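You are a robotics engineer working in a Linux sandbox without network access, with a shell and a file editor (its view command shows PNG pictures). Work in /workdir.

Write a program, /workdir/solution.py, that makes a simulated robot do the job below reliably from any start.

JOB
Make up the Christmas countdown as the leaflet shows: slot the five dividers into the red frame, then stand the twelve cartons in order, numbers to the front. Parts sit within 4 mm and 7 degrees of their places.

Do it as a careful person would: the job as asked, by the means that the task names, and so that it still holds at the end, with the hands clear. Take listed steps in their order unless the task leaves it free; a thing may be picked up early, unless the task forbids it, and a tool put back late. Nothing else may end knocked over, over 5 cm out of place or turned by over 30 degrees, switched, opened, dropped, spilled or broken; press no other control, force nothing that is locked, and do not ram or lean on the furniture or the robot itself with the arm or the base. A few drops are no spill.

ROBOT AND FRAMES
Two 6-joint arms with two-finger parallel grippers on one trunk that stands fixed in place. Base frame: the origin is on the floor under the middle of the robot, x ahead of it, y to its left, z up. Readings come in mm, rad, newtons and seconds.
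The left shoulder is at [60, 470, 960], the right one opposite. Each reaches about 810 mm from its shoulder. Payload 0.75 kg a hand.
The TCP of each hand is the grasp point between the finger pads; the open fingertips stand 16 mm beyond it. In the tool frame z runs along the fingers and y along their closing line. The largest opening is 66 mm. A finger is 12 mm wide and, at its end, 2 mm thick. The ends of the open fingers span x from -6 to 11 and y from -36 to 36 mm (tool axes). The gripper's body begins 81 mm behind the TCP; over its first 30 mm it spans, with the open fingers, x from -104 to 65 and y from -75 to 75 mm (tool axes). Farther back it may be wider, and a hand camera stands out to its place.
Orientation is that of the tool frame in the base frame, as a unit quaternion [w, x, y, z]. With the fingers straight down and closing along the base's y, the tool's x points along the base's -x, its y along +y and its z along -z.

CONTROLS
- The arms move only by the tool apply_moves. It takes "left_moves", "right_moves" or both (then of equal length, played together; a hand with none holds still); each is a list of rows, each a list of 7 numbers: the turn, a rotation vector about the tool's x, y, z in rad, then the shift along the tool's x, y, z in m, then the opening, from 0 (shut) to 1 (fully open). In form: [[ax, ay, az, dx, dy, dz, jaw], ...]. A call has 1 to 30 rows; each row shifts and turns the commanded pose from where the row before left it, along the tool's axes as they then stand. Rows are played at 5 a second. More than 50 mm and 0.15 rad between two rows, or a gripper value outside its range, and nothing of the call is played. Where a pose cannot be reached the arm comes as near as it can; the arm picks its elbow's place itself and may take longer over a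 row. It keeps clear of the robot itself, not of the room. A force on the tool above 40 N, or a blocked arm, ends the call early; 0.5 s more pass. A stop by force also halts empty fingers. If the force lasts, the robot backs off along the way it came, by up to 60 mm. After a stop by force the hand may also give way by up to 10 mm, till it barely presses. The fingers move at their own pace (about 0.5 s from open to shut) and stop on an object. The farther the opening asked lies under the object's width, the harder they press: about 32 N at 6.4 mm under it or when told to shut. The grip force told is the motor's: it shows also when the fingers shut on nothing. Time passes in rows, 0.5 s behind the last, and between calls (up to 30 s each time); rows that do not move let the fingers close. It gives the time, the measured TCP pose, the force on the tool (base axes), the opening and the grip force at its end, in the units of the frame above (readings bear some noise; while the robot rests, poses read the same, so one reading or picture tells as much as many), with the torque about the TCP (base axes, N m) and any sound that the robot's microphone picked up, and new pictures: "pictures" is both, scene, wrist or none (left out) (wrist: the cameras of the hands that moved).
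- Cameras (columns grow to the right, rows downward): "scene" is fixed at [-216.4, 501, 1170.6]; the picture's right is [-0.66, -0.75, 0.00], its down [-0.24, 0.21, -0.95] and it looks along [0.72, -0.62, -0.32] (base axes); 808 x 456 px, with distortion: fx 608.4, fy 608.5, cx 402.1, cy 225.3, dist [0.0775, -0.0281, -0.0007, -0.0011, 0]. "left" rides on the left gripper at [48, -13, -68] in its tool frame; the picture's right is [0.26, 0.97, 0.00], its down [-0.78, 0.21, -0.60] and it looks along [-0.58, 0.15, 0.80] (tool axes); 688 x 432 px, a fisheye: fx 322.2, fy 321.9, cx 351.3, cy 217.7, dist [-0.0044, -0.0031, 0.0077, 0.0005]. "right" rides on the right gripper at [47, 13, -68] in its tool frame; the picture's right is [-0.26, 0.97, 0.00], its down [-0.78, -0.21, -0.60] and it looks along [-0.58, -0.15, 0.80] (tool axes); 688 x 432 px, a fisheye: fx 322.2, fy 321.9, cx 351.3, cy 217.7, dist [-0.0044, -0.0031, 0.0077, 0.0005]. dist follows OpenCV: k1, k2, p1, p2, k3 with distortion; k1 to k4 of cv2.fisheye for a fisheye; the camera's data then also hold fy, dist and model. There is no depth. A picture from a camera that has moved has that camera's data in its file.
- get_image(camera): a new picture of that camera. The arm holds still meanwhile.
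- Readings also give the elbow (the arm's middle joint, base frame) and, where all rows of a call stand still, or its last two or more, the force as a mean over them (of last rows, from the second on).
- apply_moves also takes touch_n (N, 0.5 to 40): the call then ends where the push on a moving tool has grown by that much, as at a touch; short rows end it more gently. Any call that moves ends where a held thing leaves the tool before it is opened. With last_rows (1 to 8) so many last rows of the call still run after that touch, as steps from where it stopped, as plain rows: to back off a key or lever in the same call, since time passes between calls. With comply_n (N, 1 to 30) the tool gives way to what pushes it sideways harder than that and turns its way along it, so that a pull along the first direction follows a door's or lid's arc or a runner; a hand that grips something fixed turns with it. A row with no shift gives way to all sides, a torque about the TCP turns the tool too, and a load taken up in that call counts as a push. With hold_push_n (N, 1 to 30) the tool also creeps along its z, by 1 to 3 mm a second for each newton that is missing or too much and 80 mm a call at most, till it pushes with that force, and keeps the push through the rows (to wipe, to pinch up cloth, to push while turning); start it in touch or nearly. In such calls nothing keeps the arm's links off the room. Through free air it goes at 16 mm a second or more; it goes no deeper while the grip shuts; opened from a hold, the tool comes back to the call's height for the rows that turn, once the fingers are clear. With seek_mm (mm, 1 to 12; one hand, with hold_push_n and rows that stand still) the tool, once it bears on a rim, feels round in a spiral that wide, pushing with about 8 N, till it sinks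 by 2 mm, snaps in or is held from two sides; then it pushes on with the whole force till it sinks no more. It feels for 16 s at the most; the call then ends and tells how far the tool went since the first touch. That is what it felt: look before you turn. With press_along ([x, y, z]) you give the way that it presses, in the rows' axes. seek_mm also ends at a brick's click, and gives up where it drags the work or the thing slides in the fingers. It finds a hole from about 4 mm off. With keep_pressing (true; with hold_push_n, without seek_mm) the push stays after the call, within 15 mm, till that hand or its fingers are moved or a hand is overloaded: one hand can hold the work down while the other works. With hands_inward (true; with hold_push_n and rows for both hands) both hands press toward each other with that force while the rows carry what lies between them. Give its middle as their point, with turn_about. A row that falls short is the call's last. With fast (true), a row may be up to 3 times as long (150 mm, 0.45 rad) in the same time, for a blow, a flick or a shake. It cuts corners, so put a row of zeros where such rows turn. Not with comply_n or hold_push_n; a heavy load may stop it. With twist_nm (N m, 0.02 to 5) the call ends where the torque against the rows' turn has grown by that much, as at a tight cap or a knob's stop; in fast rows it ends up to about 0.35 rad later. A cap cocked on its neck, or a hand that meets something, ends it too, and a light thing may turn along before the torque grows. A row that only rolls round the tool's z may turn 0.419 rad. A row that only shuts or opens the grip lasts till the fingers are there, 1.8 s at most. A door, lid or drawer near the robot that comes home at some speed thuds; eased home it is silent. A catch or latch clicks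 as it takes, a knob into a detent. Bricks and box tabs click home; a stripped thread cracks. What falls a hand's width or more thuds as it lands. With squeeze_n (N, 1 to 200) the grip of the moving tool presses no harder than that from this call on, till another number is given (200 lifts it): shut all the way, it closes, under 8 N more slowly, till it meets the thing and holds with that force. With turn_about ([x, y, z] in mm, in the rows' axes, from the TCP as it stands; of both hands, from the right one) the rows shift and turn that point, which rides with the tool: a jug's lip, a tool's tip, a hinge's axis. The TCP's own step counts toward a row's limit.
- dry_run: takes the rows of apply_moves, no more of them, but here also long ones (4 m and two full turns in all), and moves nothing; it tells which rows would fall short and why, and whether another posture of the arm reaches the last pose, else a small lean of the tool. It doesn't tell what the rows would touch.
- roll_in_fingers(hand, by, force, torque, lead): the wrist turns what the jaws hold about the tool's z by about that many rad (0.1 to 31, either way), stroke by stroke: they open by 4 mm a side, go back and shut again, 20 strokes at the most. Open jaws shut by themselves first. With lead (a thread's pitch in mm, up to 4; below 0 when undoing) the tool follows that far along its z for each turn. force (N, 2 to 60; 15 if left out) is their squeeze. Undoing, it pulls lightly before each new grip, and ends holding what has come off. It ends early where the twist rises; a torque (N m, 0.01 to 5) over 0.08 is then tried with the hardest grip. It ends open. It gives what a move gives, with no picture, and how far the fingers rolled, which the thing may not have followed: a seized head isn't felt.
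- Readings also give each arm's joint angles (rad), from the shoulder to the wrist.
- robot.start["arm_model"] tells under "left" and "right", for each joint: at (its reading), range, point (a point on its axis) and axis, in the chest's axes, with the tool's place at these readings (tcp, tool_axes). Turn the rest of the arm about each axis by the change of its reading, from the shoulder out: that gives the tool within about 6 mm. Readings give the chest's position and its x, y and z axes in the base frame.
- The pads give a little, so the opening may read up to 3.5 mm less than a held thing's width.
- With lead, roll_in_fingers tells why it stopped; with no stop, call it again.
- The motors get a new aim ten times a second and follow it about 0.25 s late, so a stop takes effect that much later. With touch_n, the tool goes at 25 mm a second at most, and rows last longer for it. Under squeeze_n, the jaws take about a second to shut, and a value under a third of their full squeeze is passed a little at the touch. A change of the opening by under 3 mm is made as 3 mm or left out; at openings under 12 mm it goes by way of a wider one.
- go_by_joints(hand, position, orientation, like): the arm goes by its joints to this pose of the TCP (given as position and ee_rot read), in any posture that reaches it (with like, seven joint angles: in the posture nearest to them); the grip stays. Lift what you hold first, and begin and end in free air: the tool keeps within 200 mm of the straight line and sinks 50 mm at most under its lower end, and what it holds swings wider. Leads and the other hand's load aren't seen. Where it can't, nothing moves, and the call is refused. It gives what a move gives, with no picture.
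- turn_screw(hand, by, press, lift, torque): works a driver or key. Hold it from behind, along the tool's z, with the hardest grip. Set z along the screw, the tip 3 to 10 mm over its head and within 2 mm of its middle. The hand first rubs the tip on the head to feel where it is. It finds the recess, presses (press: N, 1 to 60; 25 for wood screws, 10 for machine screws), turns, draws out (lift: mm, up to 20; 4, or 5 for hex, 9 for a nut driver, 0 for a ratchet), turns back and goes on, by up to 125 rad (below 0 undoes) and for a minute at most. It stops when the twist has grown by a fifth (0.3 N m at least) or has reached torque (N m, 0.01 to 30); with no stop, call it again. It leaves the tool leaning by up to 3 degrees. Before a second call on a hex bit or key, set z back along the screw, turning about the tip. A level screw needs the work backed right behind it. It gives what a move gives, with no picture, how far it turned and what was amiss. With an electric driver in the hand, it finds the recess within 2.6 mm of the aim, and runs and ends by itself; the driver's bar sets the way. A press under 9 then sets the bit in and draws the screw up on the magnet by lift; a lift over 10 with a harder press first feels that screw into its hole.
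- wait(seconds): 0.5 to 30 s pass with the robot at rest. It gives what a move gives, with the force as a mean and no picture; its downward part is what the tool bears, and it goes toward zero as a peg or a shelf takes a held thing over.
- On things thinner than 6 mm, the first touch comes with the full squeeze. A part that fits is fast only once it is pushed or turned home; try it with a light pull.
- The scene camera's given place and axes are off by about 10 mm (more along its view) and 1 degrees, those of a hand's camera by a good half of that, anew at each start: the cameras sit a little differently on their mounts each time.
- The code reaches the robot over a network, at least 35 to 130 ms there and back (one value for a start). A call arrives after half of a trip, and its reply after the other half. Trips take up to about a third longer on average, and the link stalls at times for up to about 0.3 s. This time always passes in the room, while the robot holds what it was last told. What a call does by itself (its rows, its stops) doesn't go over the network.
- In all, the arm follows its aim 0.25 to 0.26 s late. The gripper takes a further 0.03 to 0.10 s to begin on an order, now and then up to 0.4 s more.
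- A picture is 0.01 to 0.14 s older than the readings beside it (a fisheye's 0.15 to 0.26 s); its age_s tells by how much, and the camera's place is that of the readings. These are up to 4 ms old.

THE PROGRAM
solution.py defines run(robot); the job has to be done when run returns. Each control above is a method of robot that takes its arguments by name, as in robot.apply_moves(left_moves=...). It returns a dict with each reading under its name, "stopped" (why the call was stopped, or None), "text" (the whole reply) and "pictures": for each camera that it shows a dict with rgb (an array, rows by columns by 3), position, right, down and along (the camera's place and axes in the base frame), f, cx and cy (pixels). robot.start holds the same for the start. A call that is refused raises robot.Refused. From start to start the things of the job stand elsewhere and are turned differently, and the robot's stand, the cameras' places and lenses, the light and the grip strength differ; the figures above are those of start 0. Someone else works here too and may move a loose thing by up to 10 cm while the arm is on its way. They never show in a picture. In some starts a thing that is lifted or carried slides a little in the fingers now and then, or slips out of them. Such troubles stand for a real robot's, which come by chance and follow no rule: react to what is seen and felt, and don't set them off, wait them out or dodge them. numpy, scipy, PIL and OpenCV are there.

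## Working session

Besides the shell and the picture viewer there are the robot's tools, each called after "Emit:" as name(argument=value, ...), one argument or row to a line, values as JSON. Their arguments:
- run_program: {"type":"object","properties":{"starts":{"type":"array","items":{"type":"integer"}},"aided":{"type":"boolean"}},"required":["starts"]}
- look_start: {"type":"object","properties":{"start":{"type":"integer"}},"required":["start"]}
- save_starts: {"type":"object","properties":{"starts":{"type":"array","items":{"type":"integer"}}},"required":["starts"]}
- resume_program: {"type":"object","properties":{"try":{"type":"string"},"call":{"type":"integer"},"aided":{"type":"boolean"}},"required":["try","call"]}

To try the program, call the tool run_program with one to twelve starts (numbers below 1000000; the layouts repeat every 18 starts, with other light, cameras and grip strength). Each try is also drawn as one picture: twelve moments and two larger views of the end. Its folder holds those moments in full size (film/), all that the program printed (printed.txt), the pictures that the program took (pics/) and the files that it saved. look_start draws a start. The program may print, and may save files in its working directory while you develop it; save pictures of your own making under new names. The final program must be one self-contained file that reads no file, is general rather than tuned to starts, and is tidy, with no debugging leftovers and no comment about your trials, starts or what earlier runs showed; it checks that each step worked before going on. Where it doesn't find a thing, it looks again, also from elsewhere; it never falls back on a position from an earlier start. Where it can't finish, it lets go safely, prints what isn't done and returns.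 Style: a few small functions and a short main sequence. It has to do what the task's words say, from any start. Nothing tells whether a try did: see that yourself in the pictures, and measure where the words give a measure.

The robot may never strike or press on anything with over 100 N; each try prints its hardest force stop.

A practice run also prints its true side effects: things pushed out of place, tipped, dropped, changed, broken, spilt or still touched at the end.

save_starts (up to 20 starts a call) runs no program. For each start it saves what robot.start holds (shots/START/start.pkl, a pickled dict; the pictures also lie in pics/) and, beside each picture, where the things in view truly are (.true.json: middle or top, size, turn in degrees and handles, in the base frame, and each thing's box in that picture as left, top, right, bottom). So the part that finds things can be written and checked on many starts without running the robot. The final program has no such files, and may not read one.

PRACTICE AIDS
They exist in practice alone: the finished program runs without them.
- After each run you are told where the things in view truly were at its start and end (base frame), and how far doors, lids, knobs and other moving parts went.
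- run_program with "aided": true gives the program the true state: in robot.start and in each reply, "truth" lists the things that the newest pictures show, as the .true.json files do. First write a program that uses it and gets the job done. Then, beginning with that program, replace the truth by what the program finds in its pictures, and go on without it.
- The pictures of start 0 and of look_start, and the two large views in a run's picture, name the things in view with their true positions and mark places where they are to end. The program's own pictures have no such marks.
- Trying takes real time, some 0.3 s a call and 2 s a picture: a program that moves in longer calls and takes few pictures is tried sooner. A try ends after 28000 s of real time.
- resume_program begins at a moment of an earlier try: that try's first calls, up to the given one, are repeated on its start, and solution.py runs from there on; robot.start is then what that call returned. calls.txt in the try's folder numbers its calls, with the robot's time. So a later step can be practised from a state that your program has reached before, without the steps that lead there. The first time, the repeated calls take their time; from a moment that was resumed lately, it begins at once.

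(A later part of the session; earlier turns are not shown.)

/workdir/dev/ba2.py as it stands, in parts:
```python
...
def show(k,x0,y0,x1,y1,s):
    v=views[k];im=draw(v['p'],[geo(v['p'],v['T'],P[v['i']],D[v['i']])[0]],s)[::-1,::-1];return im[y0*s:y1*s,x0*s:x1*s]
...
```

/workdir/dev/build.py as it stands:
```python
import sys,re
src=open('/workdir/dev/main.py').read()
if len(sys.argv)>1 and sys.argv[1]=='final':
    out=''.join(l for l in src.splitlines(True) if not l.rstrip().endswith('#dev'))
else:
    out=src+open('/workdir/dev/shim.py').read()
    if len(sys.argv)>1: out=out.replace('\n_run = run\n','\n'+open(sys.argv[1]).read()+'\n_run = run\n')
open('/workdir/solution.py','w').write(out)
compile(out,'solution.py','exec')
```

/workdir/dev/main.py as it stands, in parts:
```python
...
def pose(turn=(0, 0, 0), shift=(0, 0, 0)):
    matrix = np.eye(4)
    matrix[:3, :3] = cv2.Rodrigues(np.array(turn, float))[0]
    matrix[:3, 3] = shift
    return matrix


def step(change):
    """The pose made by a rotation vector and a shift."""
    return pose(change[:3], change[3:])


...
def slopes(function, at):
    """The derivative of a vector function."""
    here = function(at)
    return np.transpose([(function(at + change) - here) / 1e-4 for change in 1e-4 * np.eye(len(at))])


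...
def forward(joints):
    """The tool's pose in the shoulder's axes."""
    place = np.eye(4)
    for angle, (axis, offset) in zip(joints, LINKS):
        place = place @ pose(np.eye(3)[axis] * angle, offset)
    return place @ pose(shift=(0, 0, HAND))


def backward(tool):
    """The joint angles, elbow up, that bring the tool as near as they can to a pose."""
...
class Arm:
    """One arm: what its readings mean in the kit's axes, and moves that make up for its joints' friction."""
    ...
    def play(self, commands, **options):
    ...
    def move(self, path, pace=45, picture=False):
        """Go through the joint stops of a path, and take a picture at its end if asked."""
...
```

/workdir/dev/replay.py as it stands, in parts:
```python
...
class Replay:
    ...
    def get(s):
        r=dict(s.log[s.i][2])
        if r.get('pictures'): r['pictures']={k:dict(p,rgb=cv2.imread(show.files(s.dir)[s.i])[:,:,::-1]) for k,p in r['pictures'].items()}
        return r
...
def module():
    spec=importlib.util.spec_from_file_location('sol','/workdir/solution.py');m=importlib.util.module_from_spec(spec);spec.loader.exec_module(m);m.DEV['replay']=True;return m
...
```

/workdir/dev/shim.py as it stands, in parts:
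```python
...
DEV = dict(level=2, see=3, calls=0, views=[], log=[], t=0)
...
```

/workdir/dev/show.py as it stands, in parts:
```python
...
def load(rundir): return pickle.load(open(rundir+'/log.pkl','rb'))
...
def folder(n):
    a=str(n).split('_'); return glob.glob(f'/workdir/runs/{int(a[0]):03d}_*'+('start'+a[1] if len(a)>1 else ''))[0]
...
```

View /workdir/runs/009_start9/film.png

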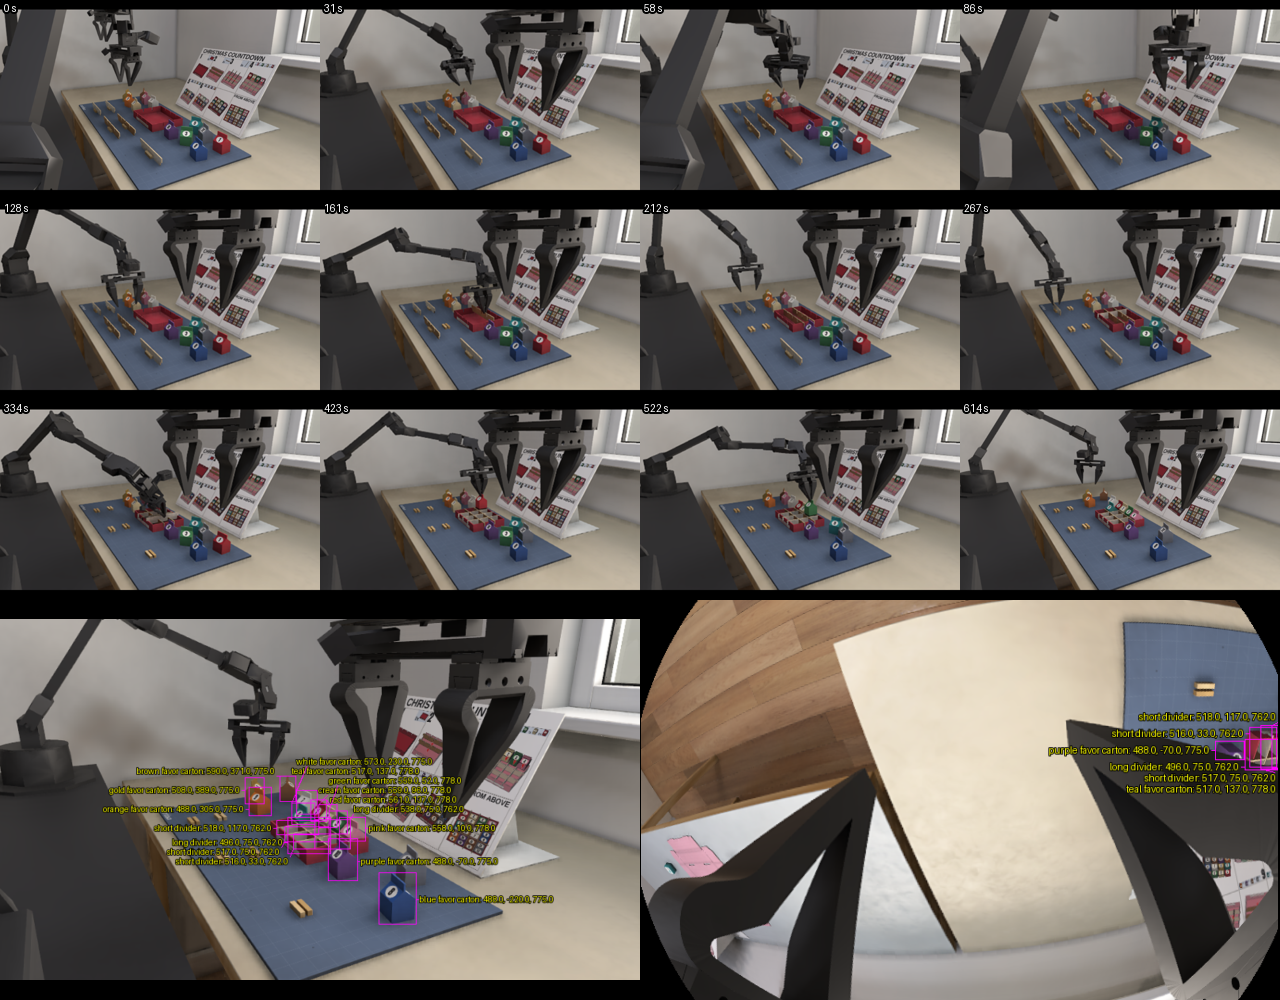

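```bash
cd /workdir/dev && cat > t19.py <<'E'
import replay,show,numpy as np,sys
from scipy.spatial.transform import Rotation
from numpy.linalg import inv
m=replay.module(); np.set_printoptions(precision=1,suppress=True,linewidth=220)
L=show.load(show.folder(sys.argv[1]))['log']; side=sys.argv[2]; a,b=int(sys.argv[3]),int(sys.argv[4])
sh=m.pose(shift=np.add(L[0][2]['chest position'],(60,470*(1 if side=='left' else -1),0)))
sg=np.array([-1,1,1,-1,1,-1]) if side=='left' else np.ones(6)
cmd=None
for i,(n,k,r) in enumerate(L):
    T=inv(sh)@m.pose(Rotation.from_quat(np.roll(r[side+'_ee_rot'],-1)).as_rotvec(),r[side+'_position'])
    if n=='go_by_joints' and k['hand']==side: cmd=inv(sh)@m.pose(Rotation.from_quat(np.roll(k['orientation'],-1)).as_rotvec(),k['position'])
    for row in k.get(side+'_moves',[]): cmd=cmd@m.step(np.array(row[:6])*(1,1,1,1000,1000,1000))
    if a<=i<=b:
        q=np.array(r[side+'_joint angles'])[[0,1,3,4,5,6]]*sg
        if i==a: print(r[side+'_ee_rot'],r[side+'_position'],r[side+'_joint angles'],r[side+'_elbow'],r['chest position']); print(r['text'])
        else: print(i,'dq',1000*(q-q0),'dcmd',1000*(m.backward(cmd)-c0),'lag',1000*(q-m.backward(cmd)),'derived-read',1000*(m.backward(T)-q))
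        q0=q; c0=m.backward(cmd)
E
python t19.py 9_0 right 43 66
```

```text
[-0.245, 0.679, -0.661, -0.207] [583.8, -48.9, 837.4] [0.527, 1.15, 0.0, 0.527, 0.586, 1.133, -1.236] [318.1, -319.9, 1028.0] [0.0, -0.2, 960.0]
time: 141.8
left_position: [298.3, 470.0, 1030.4]
left_ee_rot: [0.0, 0.001, 1.0, -0.001]
left_wrist_force: [4.8, -0.3, 0.9]
left_mean force: [4.2, -0.22, 0.15]
left_moment: [0.11, -0.11, -0.05]
left_width: 66.0
left_grasp_force: 0.0
left_joint angles: [-0.002, -0.394, 0.0, 2.063, 0.002, 1.473, -0.003]
left_elbow: [-0.0, 469.9, 1260.1]
right_position: [583.8, -48.9, 837.4]
right_ee_rot: [-0.245, 0.679, -0.661, -0.207]
right_wrist_force: [-12.4, -8.0, 2.3]
right_mean force: [-15.06, -9.02, 2.54]
right_moment: [-0.21, 0.14, 0.14]
right_width: 1.8
right_grasp_force: 32.3
right_joint angles: [0.527, 1.15, 0.0, 0.527, 0.586, 1.133, -1.236]
right_elbow: [318.1, -319.9, 1028.0]
right joints allow a turn about the tool's z of: [4.189, -1.745]
chest position: [0.0, -0.2, 960.0]
chest axes: [[1.0, 0.0, 0.0], [0.0, 1.0, 0.0], [0.0, 0.0, 1.0]]
44 dq [  0.  28.  12.  20. -47. -43.] dcmd [  0.   13.7  49.9  29.  -59.  -53.7] lag [ -1.8  13.   -6.  -10.4   9.2   2.2] derived-read [ 0.1  0.4 -0.9  2.7  0.8 -0.3]
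45 dq [  0.  -2.  26.  19. -20. -18.] dcmd [  2.2   2.9   8.1  10.  -10.2 -11.7] lag [-4.   8.1 11.9 -1.3 -0.6 -4.1] derived-read [ 0.3 -0.7  3.9  1.5 -1.2 -0.5]
46 dq [ 0.  4. -5. -2. -5. -7.] dcmd [-0.   0.  -3.4 -0.  -5.2 -4.5] lag [-4.  12.1 10.3 -3.3 -0.4 -6.6] derived-read [ 0.9 -1.9  4.5  2.  -2.9 -0. ]
47 dq [ 0. -5. 14.  0.  4.  4.] dcmd [  0.  -35.7  19.5  -0.    0.    0. ] lag [-4.  42.7  4.8 -3.3  3.6 -2.6] derived-read [ 0.9 -3.1  3.8  1.9 -3.7 -0.4]
48 dq [ 0. -7.  7.  2. -7. -7.] dcmd [ 0.  -2.2 -0.   3.  -5.2 -2.6] lag [-4.  37.9 11.8 -4.3  1.8 -7. ] derived-read [ 1.  -3.4  4.4  3.3 -3.4 -1.5]
49 dq [ 0. -4. 14.  3. -7. -5.] dcmd [-0.  -0.  13.2  2.3 -7.6 -3.7] lag [-4.  33.9 12.6 -3.6  2.4 -8.4] derived-read [ 0.6 -1.1  2.3  1.  -1.4 -0.1]
50 dq [  0.   0.   0.   0. -11.   1.] dcmd [ 0.  -5.4 -0.   4.4 -7.2 -3.9] lag [-4.  39.3 12.6 -8.  -1.4 -3.4] derived-read [ 0.8 -0.1 -2.5  1.1  1.   1.8]
51 dq [ 0. -9. 11.  6. -3. -3.] dcmd [ 0.  -1.8  5.   2.4 -0.  -3.6] lag [-4.  32.1 18.6 -4.4 -4.4 -2.8] derived-read [ 1.1 -0.6  3.4  0.8 -3.4 -0.2]
52 dq [0. 0. 0. 0. 0. 0.] dcmd [ 0.   0.  -0.  -0.   0.  -5.4] lag [-4.  32.1 18.6 -4.4 -4.4  2.5] derived-read [ 1.2 -0.7  2.5  0.4 -2.7  0.6]
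53 dq [  2.   0.   0.   7.   0. -12.] dcmd [-0.   0.  -0.   0.   0.  -2.6] lag [-2.  32.1 18.6  2.6 -4.4 -6.9] derived-read [-1.5  2.4 -4.8  0.   2.5  1.7]
54 dq [ 0. 14. -2. -4.  1.  0.] dcmd [ 0. 41.  0.  0. -0. -0.] lag [-2.   5.1 16.6 -1.4 -3.4 -6.9] derived-read [-1.3  1.1 -2.1  0.1  2.6 -0. ]
55 dq [  0.  18. -14.   2.  -8. -11.] dcmd [  0.7   7.3  -0.    8.7 -25.6 -16.9] lag [-2.7 15.7  2.6 -8.1 14.1 -1.1] derived-read [-1.  -1.8  1.5 -0.6 -1.7  0.9]
56 dq [ 0. -2.  3.  2. -5.  5.] dcmd [-0.   0.  -0.  -0.   3.9  9.8] lag [-2.7 13.7  5.6 -6.1  5.2 -5.9] derived-read [-0.5  1.3 -1.1  2.3 -0.3  0.2]
57 dq [ 0.  2. -8. -6. -4.  2.] dcmd [ -0.    0.  -14.4 -13.    0.    0. ] lag [-2.7 15.7 12.   0.9  1.2 -3.9] derived-read [ 0.5 -2.   2.5 -0.3 -1.8  2.5]
58 dq [ 0.  0. -6. -7. 14.  2.] dcmd [ 0.  -0.   0.  -2.9  9.7 -1.9] lag [-2.7 15.7  6.  -3.1  5.5 -0. ] derived-read [ 0.   0.4  0.   2.4 -0.3 -0.4]
59 dq [ 0.  2.  0. -1. -4.  3.] dcmd [ -0.    9.5 -13.7   0.   -0.   10.9] lag [-2.7  8.3 19.7 -4.1  1.5 -7.9] derived-read [ 0.4 -2.6  1.9  0.4 -1.5 -0.7]
60 dq [  0.   3. -12.   0.   4.   9.] dcmd [ 0.   0.2 -0.   5.7  0.   0. ] lag [-2.7 11.   7.7 -9.8  5.5  1.1] derived-read [-0.4  1.7 -3.6  0.8  3.5 -0.4]
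61 dq [  0.   0.   2.  10.  -5. -12.] dcmd [ 0.  -0.  -3.5  1.3 -0.  -2.7] lag [-2.7 11.  13.2 -1.   0.5 -8.3] derived-read [ 0.3  0.7 -3.4 -0.3  0.4  2.8]
62 dq [ 0.  0.  0. -2.  5.  3.] dcmd [-0.  -0.   4.7 -9.4  7.1  5.8] lag [ -2.7  11.    8.5   6.3  -1.6 -11.1] derived-read [ 0.  -1.5  2.1  2.9 -0.6  0.9]
63 dq [ 0.  0.  0. -8.  3.  4.] dcmd [ 0.  -0.   4.1 -1.7 -0.   0.1] lag [-2.7 11.   4.3  0.   1.4 -7.2] derived-read [-0.4 -0.8  2.1  1.6 -0.6 -2. ]
64 dq [ 2.  9. 16.  0. -8.  2.] dcmd [-0.  16.7  0.   0.  -0.  -0. ] lag [-0.7  3.4 20.3  0.  -6.6 -5.2] derived-read [-0.9 -2.   2.6  2.  -0.5 -1.6]
65 dq [ -2. -14.  54.  34. -58. -51.] dcmd [ -3.3 -40.   63.7  38.4 -66.6 -57.9] lag [ 0.6 29.3 10.6 -4.4  2.   1.7] derived-read [-0.3 -1.2  0.8  1.6 -0.8  0. ]
66 dq [ 0. -2.  2.  0. -2.  0.] dcmd [ 0.  0. -0. -0.  0.  0.] lag [ 0.6 27.3 12.6 -4.4 -0.   1.7] derived-read [-0.3  0.6 -1.2  1.5  1.3  0.1]
```

```bash
cd /workdir && cat > dev/x1.py <<'E'
def run(robot):
    arm = Arm(robot, "left")
    q = np.array([-.5, 1.0, .65, -.6, 1.15, 1.3])
    arm.move([q])
    def go(tag, *changes):
        cmds = [arm.command]
        for c in changes: cmds.append(cmds[-1] + np.array(c) / 1000)
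        arm.play(cmds + cmds[-1:])
        DEV["log"][-1][2]["tag"] = tag
    for name, d in [("roll", (0, 0, 0, 0, 0, 1.)), ("all", (.3, .3, .3, .7, .7, .7)), ("waist", (.4, 0, 0, 0, 0, 0)), ("pitch", (0, 0, 0, 0, 1., 0)), ("shoulder", (0, .6, 0, 0, 0, 0)), ("elbow", (0, 0, 1., 0, 0, 0))]:
        go("back", (-30, -40, -40, -30, -30, -30)); go("load", (30, 40, 40, 30, 30, 30))
        for k in range(16): go(name, d)
    for k in range(6):
        for j in range(6):
            go("big%d" % j, np.eye(6)[j] * 30 * (-1) ** k)
E
python dev/build.py dev/x1.py
```

```text
(no output)
```

Emit:
run_program(
  starts=[9],
)

```text
start 9: the program ran to its end; ended at 7 s after 3 calls; force stops 0; side effects: none; picture: runs/010_start9/film.png
truly, at the start (base frame, mm): long divider middle [383.0, 80.0, 759.0], turned -90.0 degrees; long divider middle [328.0, 80.0, 759.0], turned -90.0 degrees; short divider middle [393.0, 305.0, 759.0], turned -90.0 degrees; short divider middle [333.0, 305.0, 759.0], turned -90.0 degrees; short divider middle [373.0, -145.0, 759.0], turned -90.0 degrees; red favor carton middle [573.0, -220.0, 775.0], turned -85.0 degrees; cream favor carton middle [488.0, 230.0, 775.0], turned -98.0 degrees; green favor carton middle [507.0, -133.0, 775.0], turned -43.0 degrees; pink favor carton middle [573.0, 305.0, 775.0], turned -94.0 degrees; teal favor carton middle [583.0, -80.0, 775.0], turned -63.0 degrees; gold favor carton middle [508.0, 389.0, 775.0], turned -132.0 degrees; white favor carton middle [573.0, 230.0, 775.0], turned -85.0 degrees; blue favor carton middle [488.0, -220.0, 775.0], turned -98.0 degrees; orange favor carton middle [488.0, 305.0, 775.0], turned -78.0 degrees; purple favor carton middle [488.0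, -70.0, 775.0], turned -94.0 degrees; brown favor carton middle [590.0, 371.0, 775.0], turned 60.0 degrees
truly, at the end (base frame, mm): long divider middle [383.0, 80.0, 759.0], turned -90.0 degrees; long divider middle [328.0, 80.0, 759.0], turned -90.0 degrees; short divider middle [393.0, 305.0, 759.0], turned -90.0 degrees; short divider middle [333.0, 305.0, 759.0], turned -90.0 degrees; short divider middle [373.0, -145.0, 759.0], turned -90.0 degrees; red favor carton middle [573.0, -220.0, 775.0], turned -85.0 degrees; cream favor carton middle [488.0, 230.0, 775.0], turned -98.0 degrees; green favor carton middle [507.0, -133.0, 775.0], turned -43.0 degrees; pink favor carton middle [573.0, 305.0, 775.0], turned -94.0 degrees; teal favor carton middle [583.0, -80.0, 775.0], turned -63.0 degrees; gold favor carton middle [508.0, 389.0, 775.0], turned -132.0 degrees; white favor carton middle [573.0, 230.0, 775.0], turned -85.0 degrees; blue favor carton middle [488.0, -220.0, 775.0], turned -98.0 degrees; orange favor carton middle [488.0, 305.0, 775.0], turned -78.0 degrees; purple favor carton middle [488.0, -70.0, 775.0], turned -94.0 degrees; brown favor carton middle [590.0, 371.0, 775.0], turned 60.0 degrees
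Traceback (most recent call last):
  File "solution.py", line 1041, in run
    try: _run(Recorder(robot))
         ~~~~^^^^^^^^^^^^^^^^^
  File "solution.py", line 1032, in run
    go("back", (-30, -40, -40, -30, -30, -30)); go("load", (30, 40, 40, 30, 30, 30))
    ~~^^^^^^^^^^^^^^^^^^^^^^^^^^^^^^^^^^^^^^^^
  File "solution.py", line 1029, in go
    arm.play(cmds + cmds[-1:])
    ~~~~~~~~^^^^^^^^^^^^^^^^^^
  File "solution.py", line 594, in play
    reply = self.robot.apply_moves(**{self.side + "_moves": rows}, **options)
  File "solution.py", line 1020, in call
    r = getattr(s.robot, name)(**kw); DEV["calls"] += 1; s.save(name, kw, r); return r
Refused: row 1 steps farther than a row can; nothing moved
real 3 cpu 0 calls 2 sim 6.5
```

```bash
cd /workdir/dev && sed -e "s/else: print(i,'dq'.*/else: print(i,r.get('tag'),'dq',(1000*(q-q0)).round().astype(int),'lag',(1000*(q-m.backward(cmd))).round().astype(int),'dp',np.array(r[side+'_position'])-p0)/" -e "s/q0=q;/q0=q; p0=r[side+'_position'];/" -e "s/if i==a: .*/if i==a: pass/" t19.py > t20.py; python t20.py 10 left 2 200
```

```text
(no output)
```

```bash
cd /workdir && sed -i 's/go("back", (-30, -40, -40, -30, -30, -30)); go("load", (30, 40, 40, 30, 30, 30))/go("back", *[(-15, -20, -20, -15, -15, -15)] * 2); go("load", *[(15, 20, 20, 15, 15, 15)] * 2)/' dev/x1.py && python dev/build.py dev/x1.py
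```

```text
(no output)
```

Emit:
run_program(
  starts=[9],
)

```text
start 9: the program ran to its end; ended at 153 s after 146 calls; force stops 0; side effects: none; picture: runs/011_start9/film.png
truly, at the start (base frame, mm): long divider middle [383.0, 80.0, 759.0], turned -90.0 degrees; long divider middle [328.0, 80.0, 759.0], turned -90.0 degrees; short divider middle [393.0, 305.0, 759.0], turned -90.0 degrees; short divider middle [333.0, 305.0, 759.0], turned -90.0 degrees; short divider middle [373.0, -145.0, 759.0], turned -90.0 degrees; red favor carton middle [573.0, -220.0, 775.0], turned -85.0 degrees; cream favor carton middle [488.0, 230.0, 775.0], turned -98.0 degrees; green favor carton middle [507.0, -133.0, 775.0], turned -43.0 degrees; pink favor carton middle [573.0, 305.0, 775.0], turned -94.0 degrees; teal favor carton middle [583.0, -80.0, 775.0], turned -63.0 degrees; gold favor carton middle [508.0, 389.0, 775.0], turned -132.0 degrees; white favor carton middle [573.0, 230.0, 775.0], turned -85.0 degrees; blue favor carton middle [488.0, -220.0, 775.0], turned -98.0 degrees; orange favor carton middle [488.0, 305.0, 775.0], turned -78.0 degrees; purple favor carton middle [488.0, -70.0, 775.0], turned -94.0 degrees; brown favor carton middle [590.0, 371.0, 775.0], turned 60.0 degrees
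truly, at the end (base frame, mm): long divider middle [383.0, 80.0, 759.0], turned -90.0 degrees; long divider middle [328.0, 80.0, 759.0], turned -90.0 degrees; short divider middle [393.0, 305.0, 759.0], turned -90.0 degrees; short divider middle [333.0, 305.0, 759.0], turned -90.0 degrees; short divider middle [373.0, -145.0, 759.0], turned -90.0 degrees; red favor carton middle [573.0, -220.0, 775.0], turned -85.0 degrees; cream favor carton middle [488.0, 230.0, 775.0], turned -98.0 degrees; green favor carton middle [507.0, -133.0, 775.0], turned -43.0 degrees; pink favor carton middle [573.0, 305.0, 775.0], turned -94.0 degrees; teal favor carton middle [583.0, -80.0, 775.0], turned -63.0 degrees; gold favor carton middle [508.0, 389.0, 775.0], turned -132.0 degrees; white favor carton middle [573.0, 230.0, 775.0], turned -85.0 degrees; blue favor carton middle [488.0, -220.0, 775.0], turned -98.0 degrees; orange favor carton middle [488.0, 305.0, 775.0], turned -78.0 degrees; purple favor carton middle [488.0, -70.0, 775.0], turned -94.0 degrees; brown favor carton middle [590.0, 371.0, 775.0], turned 60.0 degrees
real 77 cpu 0 calls 146 sim 152.8
```

```bash
cd /workdir/dev && python t20.py 11 left 2 200
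```

```text
3 back dq [-34  -5 -68 -28 -18 -33] lag [  0  54 -33  12  24 -11] dp [ -2.9 -27.5  33. ]
4 load dq [30  5 81 17  0 42] lag [ 0 19  8 -1 -6  1] dp [  2.3  24.1 -35.6]
5 roll dq [0 0 0 0 0 0] lag [ 0 19  8 -1 -6  0] dp [-0.1  0.1 -0.1]
6 roll dq [0 0 1 0 2 2] lag [ 0 19  9 -1 -4  1] dp [-0.4  0.2 -0.3]
7 roll dq [0 0 0 0 0 0] lag [ 0 19  9 -1 -4  0] dp [0. 0. 0.]
8 roll dq [0 0 0 0 0 0] lag [ 0 19  9 -1 -4 -1] dp [0. 0. 0.]
9 roll dq [0 0 0 0 5 3] lag [ 0 19  9 -1  1  1] dp [-1.3  0.5 -0.1]
10 roll dq [ 0 -1 -3  0  4  0] lag [ 0 18  6 -1  5  0] dp [ 0.2 -0.3  1.5]
11 roll dq [ 0  1 -2  0  0  0] lag [ 0 19  4 -1  5 -1] dp [0.1 0.  0.1]
12 roll dq [0 0 0 0 1 0] lag [ 0 19  4 -1  6 -2] dp [0.1 0.  0.1]
13 roll dq [ 0  0 -2  2  0  0] lag [ 0 19  2  1  6 -3] dp [0.1 0.  0.1]
14 roll dq [0 0 0 0 0 0] lag [ 0 19  2  1  6 -4] dp [0.1 0.  0.1]
15 roll dq [0 0 0 0 0 0] lag [ 0 19  2  1  6 -5] dp [ 0.  -0.1  0. ]
16 roll dq [ 0  0 -1  0  0  0] lag [ 0 19  1  1  6 -6] dp [0.1 0.  0.1]
17 roll dq [0 0 0 0 0 0] lag [ 0 19  1  1  6 -7] dp [-0.1  0.3 -0.2]
18 roll dq [0 0 0 0 0 0] lag [ 0 19  1  1  6 -8] dp [ 0.   0.  -0.1]
19 roll dq [ 0  2  1  0 -3 16] lag [ 0 21  2  1  3  7] dp [ 0.5 -0.3 -0.4]
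20 roll dq [ 0  0  0  0 -2  0] lag [ 0 21  2  1  1  6] dp [ 0.   0.  -0.2]
21 back dq [-31 -21 -22 -21 -29 -26] lag [-1 40 20 10  2 10] dp [ -4.2 -22.7  25.8]
22 load dq [28  4 54 19 12 27] lag [ -3   4  34  -1 -16   7] dp [  2.5  22.4 -25.5]
23 all dq [0 0 0 0 0 2] lag [ -3   4  34  -1 -17   8] dp [-0.1  0.1 -0.1]
24 all dq [  0   1 -11   5  10  -7] lag [-3  5 23  3 -7  0] dp [0.  0.4 1.6]
25 all dq [0 0 0 0 2 0] lag [-3  4 22  2 -6 -1] dp [0. 0. 0.]
26 all dq [ 0  2 -2  0  0  0] lag [-4  6 20  2 -7 -1] dp [ 0.1  0.  -0.1]
27 all dq [1 0 0 0 0 0] lag [-3  6 20  1 -7 -2] dp [ 0.   0.1 -0.1]
28 all dq [  2  11 -19   2  16   2] lag [-1 17  0  2  8 -1] dp [-0.2  0.5 -1. ]
29 all dq [ 0  0  7  0 -7  3] lag [-2 16  7  2  0  2] dp [ 0.5  0.3 -2.5]
30 all dq [2 0 2 0 0 2] lag [ 0 16  9  1 -1  3] dp [0.5 1.1 0.1]
31 all dq [ 0  1  7  0 -4  5] lag [ 0 17 16  0 -5  7] dp [-0.3  0.5 -3.2]
32 all dq [ 0 -1  2  2  0  0] lag [-1 15 17  2 -6  6] dp [-0.2  0.4 -0.2]
33 all dq [0 0 0 0 0 0] lag [-1 15 17  1 -7  6] dp [0.  0.  0.1]
34 all dq [ 0  1 -2  0  2  0] lag [-1 16 15  0 -5  5] dp [ 0.1  0.  -0.1]
35 all dq [0 0 0 0 0 0] lag [-1 15 14 -1 -6  4] dp [ 0.   0.1 -0.1]
36 all dq [0 0 2 0 0 2] lag [-2 15 16 -1 -7  6] dp [ 0.   0.  -0.1]
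37 all dq [  0   0 -12   5  14  -7] lag [-2 15  4  3  7 -2] dp [-0.8  0.6  1.9]
38 all dq [ 2  2 -2  0  0  2] lag [ 0 17  1  2  6 -1] dp [0.4 0.4 0.2]
39 back dq [-32 -12 -33 -24 -28 -30] lag [-2 45  8  8  8 -1] dp [ -3.1 -23.3  24.1]
40 load dq [32  2 43 22 14 33] lag [ 0  7 11  0 -8  2] dp [  5.4  23.8 -20.9]
41 waist dq [0 1 0 0 0 2] lag [-1  8 11  0 -8  4] dp [-0.1  0.1 -0.3]
42 waist dq [0 0 2 0 0 0] lag [-1  8 13  0 -8  4] dp [-0.1 -0.2 -0.4]
43 waist dq [0 0 0 0 0 0] lag [-2  8 13  0 -8  4] dp [-0.1  0.1 -0.3]
44 waist dq [0 0 0 0 0 0] lag [-2  8 13  0 -8  4] dp [-0.1  0.  -0.2]
45 waist dq [0 0 5 0 0 4] lag [-2  8 18  0 -8  8] dp [-0.8  0.7 -1.9]
46 waist dq [1 0 0 0 0 0] lag [-2  8 18  0 -8  8] dp [ 0.   0.1 -0.2]
47 waist dq [0 0 0 0 2 0] lag [-2  8 18  0 -6  8] dp [-0.4  0.2 -0.2]
48 waist dq [0 0 0 0 0 0] lag [-3  8 18  0 -6  8] dp [0.1 0.  0. ]
49 waist dq [2 0 0 0 0 0] lag [-1  8 18  0 -6  8] dp [0.8 0.8 0. ]
50 waist dq [0 0 0 0 0 0] lag [-1  8 19  0 -6  8] dp [ 0.   0.  -0.1]
51 waist dq [0 2 0 0 0 0] lag [-2 10 19  0 -6  8] dp [ 0.   0.1 -0.1]
52 waist dq [0 0 0 0 0 0] lag [-2 10 19  0 -6  8] dp [ 0.   0.  -0.1]
53 waist dq [2 0 0 0 0 1] lag [-1 10 19  0 -6  9] dp [ 0.6  0.9 -0.1]
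54 waist dq [0 0 0 0 0 0] lag [-1 10 19  0 -6  9] dp [ 0.   0.  -0.1]
55 waist dq [ 0  0 -2  0  1  0] lag [-1 10 17  0 -5  9] dp [ 0.   0.  -0.1]
56 waist dq [0 0 0 0 0 0] lag [-2 10 17  0 -5  9] dp [0.1 0.1 0. ]
57 back dq [-30  -3 -45 -24 -19 -34] lag [-2 47 12  6  6  5] dp [ -3.4 -23.6  23.4]
58 load dq [35  7 38 24 30 31] lag [ 3 14 10  0  6  6] dp [  4.4  26.2 -23.1]
59 pitch dq [ 0  1 -3  2  2 -2] lag [ 3 15  7  2  7  4] dp [ 0.   0.  -0.2]
60 pitch dq [0 0 0 0 0 0] lag [ 3 15  7  2  6  4] dp [-0.1 -0.3 -0.1]
61 pitch dq [-2  0  0  0  0  0] lag [ 1 15  7  2  5  4] dp [-0.1  0.  -0.1]
62 pitch dq [ 0  0  9  0 -7  2] lag [ 1 15 16  2 -3  6] dp [-0.2  0.2 -3.2]
63 pitch dq [0 0 0 0 0 0] lag [ 1 15 16  2 -4  6] dp [-0.1  0.  -0.2]
64 pitch dq [0 0 0 0 0 0] lag [ 1 15 16  2 -5  6] dp [-0.1  0.  -0.1]
65 pitch dq [0 0 0 0 0 0] lag [ 1 15 16  2 -6  6] dp [-0.1  0.  -0.2]
66 pitch dq [ 0  0  7  0 -4  2] lag [  1  15  23   2 -11   8] dp [-0.6  0.5 -2.5]
67 pitch dq [ 0  0 -9 -2 14  0] lag [ 1 15 14  0  2  8] dp [-0.9 -0.2  3.4]
68 pitch dq [ 0  0  0 -1  0  0] lag [ 1 15 14 -1  1  8] dp [-0.1 -0.1  0.1]
69 pitch dq [0 0 0 0 0 0] lag [ 1 15 14 -1  0  8] dp [ 0.  -0.1 -0.1]
70 pitch dq [0 0 0 0 0 0] lag [ 1 15 13 -1 -1  8] dp [-0.1  0.  -0.1]
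71 pitch dq [0 0 2 0 0 0] lag [ 1 15 15 -1 -2  8] dp [ 0.   0.  -0.1]
72 pitch dq [0 0 0 0 0 0] lag [ 1 15 15 -1 -3  8] dp [ 0.   0.  -0.1]
73 pitch dq [ 0  0 10  1 -2  3] lag [ 1 15 25  0 -6 11] dp [-1.6  1.1 -4. ]
74 pitch dq [0 0 0 0 2 0] lag [ 1 15 25  0 -5 11] dp [0.  0.1 0.1]
75 back dq [-36 -21 -38 -28 -28 -35] lag [-5 34 27  2 -3  6] dp [ -4.7 -28.2  31.6]
76 load dq [35 11 17 28 32 21] lag [ 0  5  4  0 -1 -3] dp [  7.5  25.5 -17.6]
77 shoulder dq [0 5 0 0 1 4] lag [0 9 4 0 0 1] dp [-0.6  0.1 -3.4]
78 shoulder dq [0 0 0 0 0 0] lag [0 8 4 0 0 1] dp [-0.1  0.  -0.3]
79 shoulder dq [0 2 4 0 0 1] lag [ 0 10  8  0  0  2] dp [-0.7  0.4 -1.6]
80 shoulder dq [0 0 0 0 0 0] lag [0 9 8 0 0 2] dp [-0.1  0.1 -0.3]
81 shoulder dq [ 0  0  0  0 -1  2] lag [ 0  9  8  0 -1  4] dp [ 0.2 -0.2 -0.2]
82 shoulder dq [0 0 1 0 0 0] lag [ 0  8  9  0 -1  4] dp [-0.1  0.1 -0.3]
83 shoulder dq [ 0  0  0  0 -2  0] lag [ 0  7  9  0 -3  4] dp [ 0.  -0.2 -0.4]
84 shoulder dq [ 0  0  0  0 -2  0] lag [ 0  7  9  0 -5  4] dp [ 0.1 -0.1 -0.3]
85 shoulder dq [ 0  7 -1  0  7  0] lag [ 0 13  8  0  2  4] dp [-1.4  0.7 -4.5]
86 shoulder dq [ 0  2 -2  0  2 -2] lag [ 0 15  6  0  4  2] dp [-0.1 -0.1  0. ]
87 shoulder dq [0 0 0 0 0 0] lag [ 0 14  6  0  4  2] dp [0.1 0.  0.1]
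88 shoulder dq [ 0  1 -2  0  2  0] lag [ 0 14  4  0  6  2] dp [ 0.1 -0.1 -0.1]
89 shoulder dq [0 0 0 0 0 0] lag [ 0 14  4  0  6  2] dp [ 0.   0.  -0.1]
90 shoulder dq [0 0 0 0 0 0] lag [ 0 13  4  0  6  2] dp [ 0.   0.  -0.2]
91 shoulder dq [ 0  0  0 -1 -4  0] lag [ 0 13  4 -1  2  2] dp [ 0.3 -0.2 -0.1]
92 shoulder dq [0 0 0 0 0 0] lag [ 0 12  4 -1  2  2] dp [ 0.1 -0.1 -0.2]
93 back dq [-32  -5 -36 -21 -23 -34] lag [-2 47  8  8  9 -2] dp [ -4.3 -24.3  21.2]
94 load dq [32 12 15 22 37 24] lag [  0  19 -17   0  16  -8] dp [  4.6  23.6 -18.6]
95 elbow dq [ 0  2 11  0 -3  7] lag [ 0 21 -7  0 13 -1] dp [-0.8  0.9 -4. ]
96 elbow dq [0 0 0 0 0 0] lag [ 0 21 -8  0 13 -1] dp [-0.1  0.  -0.2]
97 elbow dq [ 0  0  7  0 -4  3] lag [ 0 21 -2  0  9  2] dp [-0.5  0.4 -2.7]
98 elbow dq [0 0 0 0 0 0] lag [ 0 21 -3  0  9  2] dp [-0.1  0.  -0.2]
99 elbow dq [0 0 2 0 0 0] lag [ 0 21 -2  0  9  2] dp [-0.1  0.  -0.2]
100 elbow dq [ 0  2 10  0 -7  6] lag [ 0 23  7  0  2  8] dp [-0.6  0.8 -4.5]
101 elbow dq [ 0 -2  2  0 -2  0] lag [ 0 21  8  0  0  8] dp [-0.1  0.  -0.1]
102 elbow dq [0 0 0 0 0 0] lag [ 0 21  7  0  0  8] dp [-0.1  0.   0. ]
103 elbow dq [ 0  0  1 -1  0  1] lag [ 0 21  7 -1  0  9] dp [-0.3 -0.1 -0.2]
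104 elbow dq [0 0 0 0 0 0] lag [ 0 21  6 -1  0  9] dp [0. 0. 0.]
105 elbow dq [ 0  0  0 -2  0  0] lag [ 0 21  5 -3  0  9] dp [-0.4 -0.2  0.1]
106 elbow dq [0 0 0 0 0 0] lag [ 0 21  4 -3  0  9] dp [ 0.   0.1 -0.1]
107 elbow dq [ 0  0  2  0 -1  0] lag [ 0 21  5 -3 -1  9] dp [ 0.1 -0.1 -0.3]
108 elbow dq [  0  -2 -10   5  14  -8] lag [ 0 19 -6  2 13  1] dp [0.  0.7 3.2]
109 elbow dq [ 0  2 -2  0  0 -2] lag [ 0 21 -9  2 13 -1] dp [ 0.  -0.1  0. ]
110 elbow dq [ 0  0  9  0 -4  2] lag [ 0 21 -1  2  9  1] dp [-0.6  0.3 -3. ]
111 big0 dq [ 31   2   8  -3 -10   3] lag [ 1 23  7 -1 -1  4] dp [12.1 16.1 -2.8]
112 big1 dq [-2 15  4  1  0 -3] lag [-1  8 11  0 -1  1] dp [ -2.1   0.9 -12.1]
113 big2 dq [ 0  4 40 -3 -7  5] lag [-1 12 21 -3 -8  6] dp [ -6.8   2.7 -14.9]
114 big3 dq [ 0  0 -7 28  3  0] lag [-1 12 14 -5 -5  6] dp [ 1.6  3.7 -0.8]
115 big4 dq [ 0 -2  2  2 26  0] lag [-1 10 16 -3 -9  6] dp [-4.9  1.9 -1.6]
116 big5 dq [ 0  2 -7  0  9 31] lag [-1 12  9 -3  0  7] dp [-0.6  0.   1.3]
117 big0 dq [-33   2  12   3  -3  -3] lag [-4 14 21  0 -3  4] dp [-14.4 -16.4  -4.3]
118 big1 dq [ 2 -4 -2 -3  5  2] lag [-2 40 19 -3  2  6] dp [0.5 0.8 3. ]
119 big2 dq [  0  -3 -42   1   3   0] lag [-2 37  7 -2  5  6] dp [ 7.6 -3.8 16.3]
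120 big3 dq [  0  -2  -1 -26   0  -2] lag [-2 35  6  2  5  4] dp [-1.2 -4.1  3.1]
121 big4 dq [  0   0   1  -2 -31   0] lag [-2 35  7  0  4  4] dp [ 5.5 -1.8  0.8]
122 big5 dq [  0   0  -3   0   5 -32] lag [-2 35  4  0  9  2] dp [ 0.1 -0.3  2.3]
123 big0 dq [33  0  7  0 -9  0] lag [ 1 35 11  0  0  2] dp [12.8 17.7 -2.8]
124 big1 dq [ 0  0 -9  2  2 -3] lag [ 1  5  2  2  2 -1] dp [ 1.3 -0.7  2.3]
125 big2 dq [ 0  5 26 -2  0  2] lag [ 1 10 -2  0  2  1] dp [ -5.6   2.3 -11.2]
126 big3 dq [ 0  5  0 28  7  0] lag [ 1 15 -2 -2  9  1] dp [-0.4  4.7 -7.1]
127 big4 dq [ 0  0  4  0 19  0] lag [ 1 15  2 -2 -2  1] dp [-4.5  1.4 -2.1]
128 big5 dq [ 0  0  0 -1  6 33] lag [ 1 15  2 -3  4  4] dp [-0.8 -0.1 -0.1]
129 big0 dq [-33   2   5   1  -2  -2] lag [-2 17  7 -2  2  2] dp [-12.9 -15.9  -2.4]
130 big1 dq [ 0 -2 -2  2  5  0] lag [-2 45  5  0  7  2] dp [-0.4  0.5  1.4]
131 big2 dq [  2  -3 -33   0  -3   2] lag [ 0 42  2  0  4  4] dp [ 8.  -3.1 13.3]
132 big3 dq [  0  -2  -5 -26   8   2] lag [ 0 40 -3  4 12  6] dp [-2.9 -3.7  5. ]
133 big4 dq [  0   0   3  -5 -36  -4] lag [ 0 40  0 -1  6  2] dp [ 6.1 -2.2  0.3]
134 big5 dq [  0   0   0   0   3 -33] lag [ 0 40  0 -1  9 -1] dp [-0.4  0.1  0.5]
135 big0 dq [ 31  -2   9   0 -10   7] lag [ 1 38  9 -1 -1  6] dp [12.8 16.6 -1.1]
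136 big1 dq [ 0  0  0  0  0 -4] lag [ 1  8  9 -1 -1  2] dp [-0.1 -0.5  0.1]
137 big2 dq [-2  2 35  0 -2  2] lag [-1 10 14 -1 -3  4] dp [ -6.7   3.3 -13.3]
138 big3 dq [ 0  2 -7 29  9 -2] lag [-1 12  7 -2  6  2] dp [ 1.3  3.9 -1.9]
139 big4 dq [ 0  2  2 -1 21  6] lag [-1 14  9 -3 -3  8] dp [-4.9  1.  -2.4]
140 big5 dq [ 0  0  2  0  0 26] lag [-1 14 11 -3 -3  4] dp [-0.3  0.2 -0.2]
141 big0 dq [-33   0   0   1   5   0] lag [-4 14 11 -2  2  4] dp [-13.4 -16.5  -0.2]
142 big1 dq [ 2 -2  0  0  0  0] lag [-2 42 11 -2  2  4] dp [0.1 0.1 0.5]
143 big2 dq [  2  -7 -28  -1   0   3] lag [ 0 35 13 -3  2  7] dp [ 6.7 -2.2 14.4]
144 big3 dq [  0  -2   0 -25   0  -3] lag [ 0 33 13  2  2  4] dp [-1.1 -4.   3.6]
145 big4 dq [  0   0  -4  -5 -26   0] lag [ 0 33  9 -3  6  4] dp [ 5.1 -2.4  2.9]
146 big5 dq [  0   0 -10   2   1 -30] lag [ 0 33 -1 -1  7  4] dp [ 1.6 -0.4  2.8]
```

```bash
cd /workdir/dev && cat > t21.py <<'E'
import replay,show,numpy as np,sys
from scipy.spatial.transform import Rotation as Ro
from numpy.linalg import inv
m=replay.module(); np.set_printoptions(precision=1,suppress=True,linewidth=220)
def series(run,side):
    L=show.load(show.folder(run))['log']
    sh=m.pose(shift=np.add(L[0][2]['chest position'],(60,470*(1 if side=='left' else -1),0)))
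    sg=np.array([-1,1,1,-1,1,-1]) if side=='left' else np.ones(6); out=[]
    for i,(n,k,r) in enumerate(L):
        if n=='go_by_joints' and k['hand']==side: cmd=m.pose(Ro.from_quat(np.roll(k['orientation'],-1)).as_rotvec(),k['position'])
        if side+'_moves' in k:
            if r['stopped'] or 'out of reach' in r['text']: break
            rows=[]
            for row in k[side+'_moves']: cmd=cmd@m.step(np.array(row[:6])*(1,1,1,1000,1000,1000)); rows.append(cmd)
            out.append((rows,np.array(r[side+'_joint angles'])[[0,1,3,4,5,6]]*sg,r))
    return sh,out
def rq(x,s): return np.round(np.array(x)/s)*s if s else x
def quant(T,ps,kind,os):
    R=Ro.from_matrix(T[:3,:3])
    if kind=='quat': R=Ro.from_quat(rq(R.as_quat(),os))
    elif kind=='vec': R=Ro.from_rotvec(rq(R.as_rotvec(),os))
    elif kind=='mat': R=Ro.from_matrix(rq(R.as_matrix(),os))
    elif kind: R=Ro.from_euler(kind,rq(R.as_euler(kind),os))
    return m.pose(R.as_rotvec(),rq(T[:3,3],ps))
if __name__=='__main__':
  sh,S=series('11','left')
  H=np.array([1.5,13,7.3,3.5,3,3.5])/1000
  res=[]
  for ps in (0,.5,1,2):
    for kind,os in [('',0)]+[(k,o) for k in ('quat','vec','mat','xyz','ZYX','XYZ') for o in (.002,.005,.01,.02,np.radians(1),np.radians(.5))]:
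        q=None;err=[]
        for rows,read,r in S:
            for T in rows:
                a=m.backward(inv(sh)@quant(T,ps,kind,os)); q=a if q is None else np.clip(q,a-H,a+H)
            err.append(read-q)
        sd=np.std(err[2:],axis=0)*1000; res.append((np.linalg.norm(sd),ps,kind,round(os,4),sd))
  for r in sorted(res,key=lambda r:r[0])[:8]+[r for r in res if r[2]=='']: print(*r)
E
python t21.py
```

```text
12.482764671447423 0.5 mat 0.002 [1.9 4.7 8.5 2.5 5.7 4.3]
12.524266675173566 0.5 quat 0.002 [1.9 5.1 8.2 2.1 6.  4.6]
12.54850924526912 0.5 mat 0.01 [1.9 3.7 8.5 4.3 5.8 4. ]
12.618860444546744 0.5 vec 0.002 [1.9 4.8 8.6 2.5 5.8 4.4]
12.622502818347261 0.5 vec 0.005 [1.9 4.9 8.2 2.6 6.3 4.4]
12.637077600088075 0.5 ZYX 0.002 [1.9 4.5 8.7 2.4 5.8 4.6]
12.637077600088094 0.5 xyz 0.002 [1.9 4.5 8.7 2.4 5.8 4.6]
12.717174187459596 0 mat 0.01 [1.9 3.6 8.8 4.2 5.8 4. ]
13.823675334930336 0  0 [2.  5.  9.8 2.6 5.9 4.8]
12.844423479813926 0.5  0 [2.  4.9 8.7 2.5 5.9 4.5]
13.023317960688598 1  0 [2.  4.7 9.4 2.4 5.8 4. ]
14.348127459654208 2  0 [2.  7.2 9.1 2.7 6.2 4.7]
```

```bash
cd /workdir/dev && cat > t22.py <<'E'
from t21 import *
sh,S=series('11','left')
L=show.load(show.folder('11'))['log']
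print(L[1][1],L[1][2]['left_position'],L[1][2]['left_ee_rot'],L[1][2]['text'][:200])
H=np.array([1.5,13,7.3,3.5,3,3.5])/1000
P=np.array([rows[-1] for rows,_,_ in S]); Q=np.array([q for _,q,_ in S])
home=m.pose(Ro.from_quat(np.roll(L[1][1]['orientation'],-1)).as_rotvec(),L[1][1]['position'])
J=np.array([inv(m.slopes(lambda q:(lambda A,B:np.r_[Ro.from_matrix(B[:3,:3]@A[:3,:3].T).as_rotvec(),B[:3,3]-A[:3,3]])(T,sh@m.forward(q)),m.backward(inv(sh)@T))) for T in P]); A0=np.array([m.backward(inv(sh)@T) for T in P])
R0=Ro.from_matrix(P[:,:3,:3])
def score(off,ps,kind,os):
    T=home@m.step(off)@inv(home)@P; R=Ro.from_matrix(T[:,:3,:3])
    if kind=='quat': R=Ro.from_quat(rq(R.as_quat(),os))
    elif kind=='vec': R=Ro.from_rotvec(rq(R.as_rotvec(),os))
    elif kind=='mat': R=Ro.from_matrix(rq(R.as_matrix(),os))
    elif kind: R=Ro.from_euler(kind,rq(R.as_euler(kind),os))
    A=A0+np.einsum('nij,nj->ni',J,np.c_[(R*R0.inv()).as_rotvec(),rq(T[:,:3,3],ps)-P[:,:3,3]])
    q=A[0];err=[]
    for a,read in zip(A,Q): q=np.clip(q,a-H,a+H); err.append(read-q)
    return np.std(err[2:],axis=0)*1000
rng=np.random.default_rng(0)
for ps,kind,os in [(0,'',0),(1,'',0),(1,'quat',.01),(0,'quat',.01),(1,'quat',.005),(1,'vec',.01),(1,'mat',.01),(1,'xyz',.01),(1,'xyz',np.radians(1)),(1,'quat',.001)]:
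    best=min(((np.linalg.norm(score(o,ps,kind,os)),i,o) for i,o in enumerate(rng.normal(size=(1500,6))*[.003,.003,.003,1,1,1])))
    print(ps,kind,os,round(best[0],1),score(best[2],ps,kind,os),best[2]*[1e3,1e3,1e3,1,1,1])
E
python t22.py
```

```text
{'hand': 'left', 'position': [300.1, 470.0, 1030.0], 'like': [0.611, 0.091, 0.0, 1.443, 0.002, 1.625, 0.607], 'orientation': [6.123233995736766e-17, 0.0, 1.0, 0.0]} [300.7, 469.3, 1026.9] [-0.008, 0.002, 1.0, 0.001] time: 1.5
left_position: [300.7, 469.3, 1026.9]
left_ee_rot: [-0.008, 0.002, 1.0, 0.001]
left_wrist_force: [7.9, 0.2, 3.1]
left_moment: [0.02, 0.2, 0.01]
left_width: 66.0
left_grasp_force: 0.1
left_jo
0  0 13.7 [2.  5.  9.8 2.4 5.9 4.8] [-2.5  1.5 -9.   0.5 -2.   2.5]
1  0 11.8 [1.9 4.9 7.4 2.3 5.9 4.2] [ 1.5 -0.5 -0.4  1.  -0.8 -2.2]
1 quat 0.01 20.3 [ 2.2  6.4 12.1  7.4 10.1  7.8] [ 8.2 -0.9  1.5 -0.9 -0.6 -1.6]
0 quat 0.01 20.7 [ 2.3  6.5 12.3  7.8  9.6  8.7] [ 7.5 -1.3  5.2  0.6 -0.8 -2.2]
1 quat 0.005 13.6 [1.8 5.1 8.5 4.4 6.6 4.6] [-4.  -1.7  1.3 -0.9 -0.7 -0.1]
1 vec 0.01 12.6 [1.8 4.1 8.  3.4 6.3 4.9] [ 2.7 -2.6  1.3 -0.   1.9 -1.5]
1 mat 0.01 12.5 [1.9 4.5 8.3 3.1 6.  4.2] [ 2.   6.5 -7.9 -1.4 -0.1  1.4]
1 xyz 0.01 13.1 [1.9 3.5 8.9 3.3 6.8 4.5] [-1.4  3.3  0.8 -2.1  1.5  0.5]
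1 xyz 0.017453292519943295 20.2 [ 2.2  6.9 13.4  4.8 11.   5.6] [-2.  -2.  -2.5  0.7  1.4 -0.8]
1 quat 0.001 11.5 [2.  4.3 7.8 2.5 5.3 4. ] [ 4.2  1.1  1.4 -0.  -0.1  1.2]
```

```bash
cd /workdir && cat > dev/x2.py <<'E'
def run(robot):
    arm = Arm(robot, "left")
    q = np.array([-.5, 1.0, .65, -.6, 1.15, 1.3])
    arm.move([q])
    def go(tag, d, n=1):
        T = forward(arm.command); cmds = [arm.command]
        for k in range(n):
            R = pose(np.array(d[:3]) / 1000); T = T.copy(); T[:3, :3] = R[:3, :3] @ T[:3, :3]; T[:3, 3] += d[3:]; cmds.append(backward(T))
        arm.play(cmds + cmds[-1:])
        DEV["log"][-1][2]["tag"] = tag
    for name, d in [("x", (0, 0, 0, .2, 0, 0)), ("y", (0, 0, 0, 0, .2, 0)), ("z", (0, 0, 0, 0, 0, -.2)), ("rx", (1, 0, 0, 0, 0, 0)), ("ry", (0, 1, 0, 0, 0, 0)), ("rz", (0, 0, 1, 0, 0, 0))]:
        d = np.array(d, float)
        go("back", -15 * d, 4); go("load", 15 * d, 3)
        for k in range(24 if name[0] != "r" else 34): go(name, d)
    for k in range(12): go("zero", np.zeros(6))
E
python dev/build.py dev/x2.py
```

```text
(no output)
```

Emit:
run_program(
  starts=[9],
)

```text
start 9: the program ran to its end; ended at 210 s after 200 calls; force stops 0; side effects: none; picture: runs/012_start9/film.png
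truly, at the start (base frame, mm): long divider middle [383.0, 80.0, 759.0], turned -90.0 degrees; long divider middle [328.0, 80.0, 759.0], turned -90.0 degrees; short divider middle [393.0, 305.0, 759.0], turned -90.0 degrees; short divider middle [333.0, 305.0, 759.0], turned -90.0 degrees; short divider middle [373.0, -145.0, 759.0], turned -90.0 degrees; red favor carton middle [573.0, -220.0, 775.0], turned -85.0 degrees; cream favor carton middle [488.0, 230.0, 775.0], turned -98.0 degrees; green favor carton middle [507.0, -133.0, 775.0], turned -43.0 degrees; pink favor carton middle [573.0, 305.0, 775.0], turned -94.0 degrees; teal favor carton middle [583.0, -80.0, 775.0], turned -63.0 degrees; gold favor carton middle [508.0, 389.0, 775.0], turned -132.0 degrees; white favor carton middle [573.0, 230.0, 775.0], turned -85.0 degrees; blue favor carton middle [488.0, -220.0, 775.0], turned -98.0 degrees; orange favor carton middle [488.0, 305.0, 775.0], turned -78.0 degrees; purple favor carton middle [488.0, -70.0, 775.0], turned -94.0 degrees; brown favor carton middle [590.0, 371.0, 775.0], turned 60.0 degrees
truly, at the end (base frame, mm): long divider middle [383.0, 80.0, 759.0], turned -90.0 degrees; long divider middle [328.0, 80.0, 759.0], turned -90.0 degrees; short divider middle [393.0, 305.0, 759.0], turned -90.0 degrees; short divider middle [333.0, 305.0, 759.0], turned -90.0 degrees; short divider middle [373.0, -145.0, 759.0], turned -90.0 degrees; red favor carton middle [573.0, -220.0, 775.0], turned -85.0 degrees; cream favor carton middle [488.0, 230.0, 775.0], turned -98.0 degrees; green favor carton middle [507.0, -133.0, 775.0], turned -43.0 degrees; pink favor carton middle [573.0, 305.0, 775.0], turned -94.0 degrees; teal favor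 carton middle [583.0, -80.0, 775.0], turned -63.0 degrees; gold favor carton middle [508.0, 389.0, 775.0], turned -132.0 degrees; white favor carton middle [573.0, 230.0, 775.0], turned -85.0 degrees; blue favor carton middle [488.0, -220.0, 775.0], turned -98.0 degrees; orange favor carton middle [488.0, 305.0, 775.0], turned -78.0 degrees; purple favor carton middle [488.0, -70.0, 775.0], turned -94.0 degrees; brown favor carton middle [590.0, 371.0, 775.0], turned 60.0 degrees
real 100 cpu 0 calls 200 sim 209.9
```

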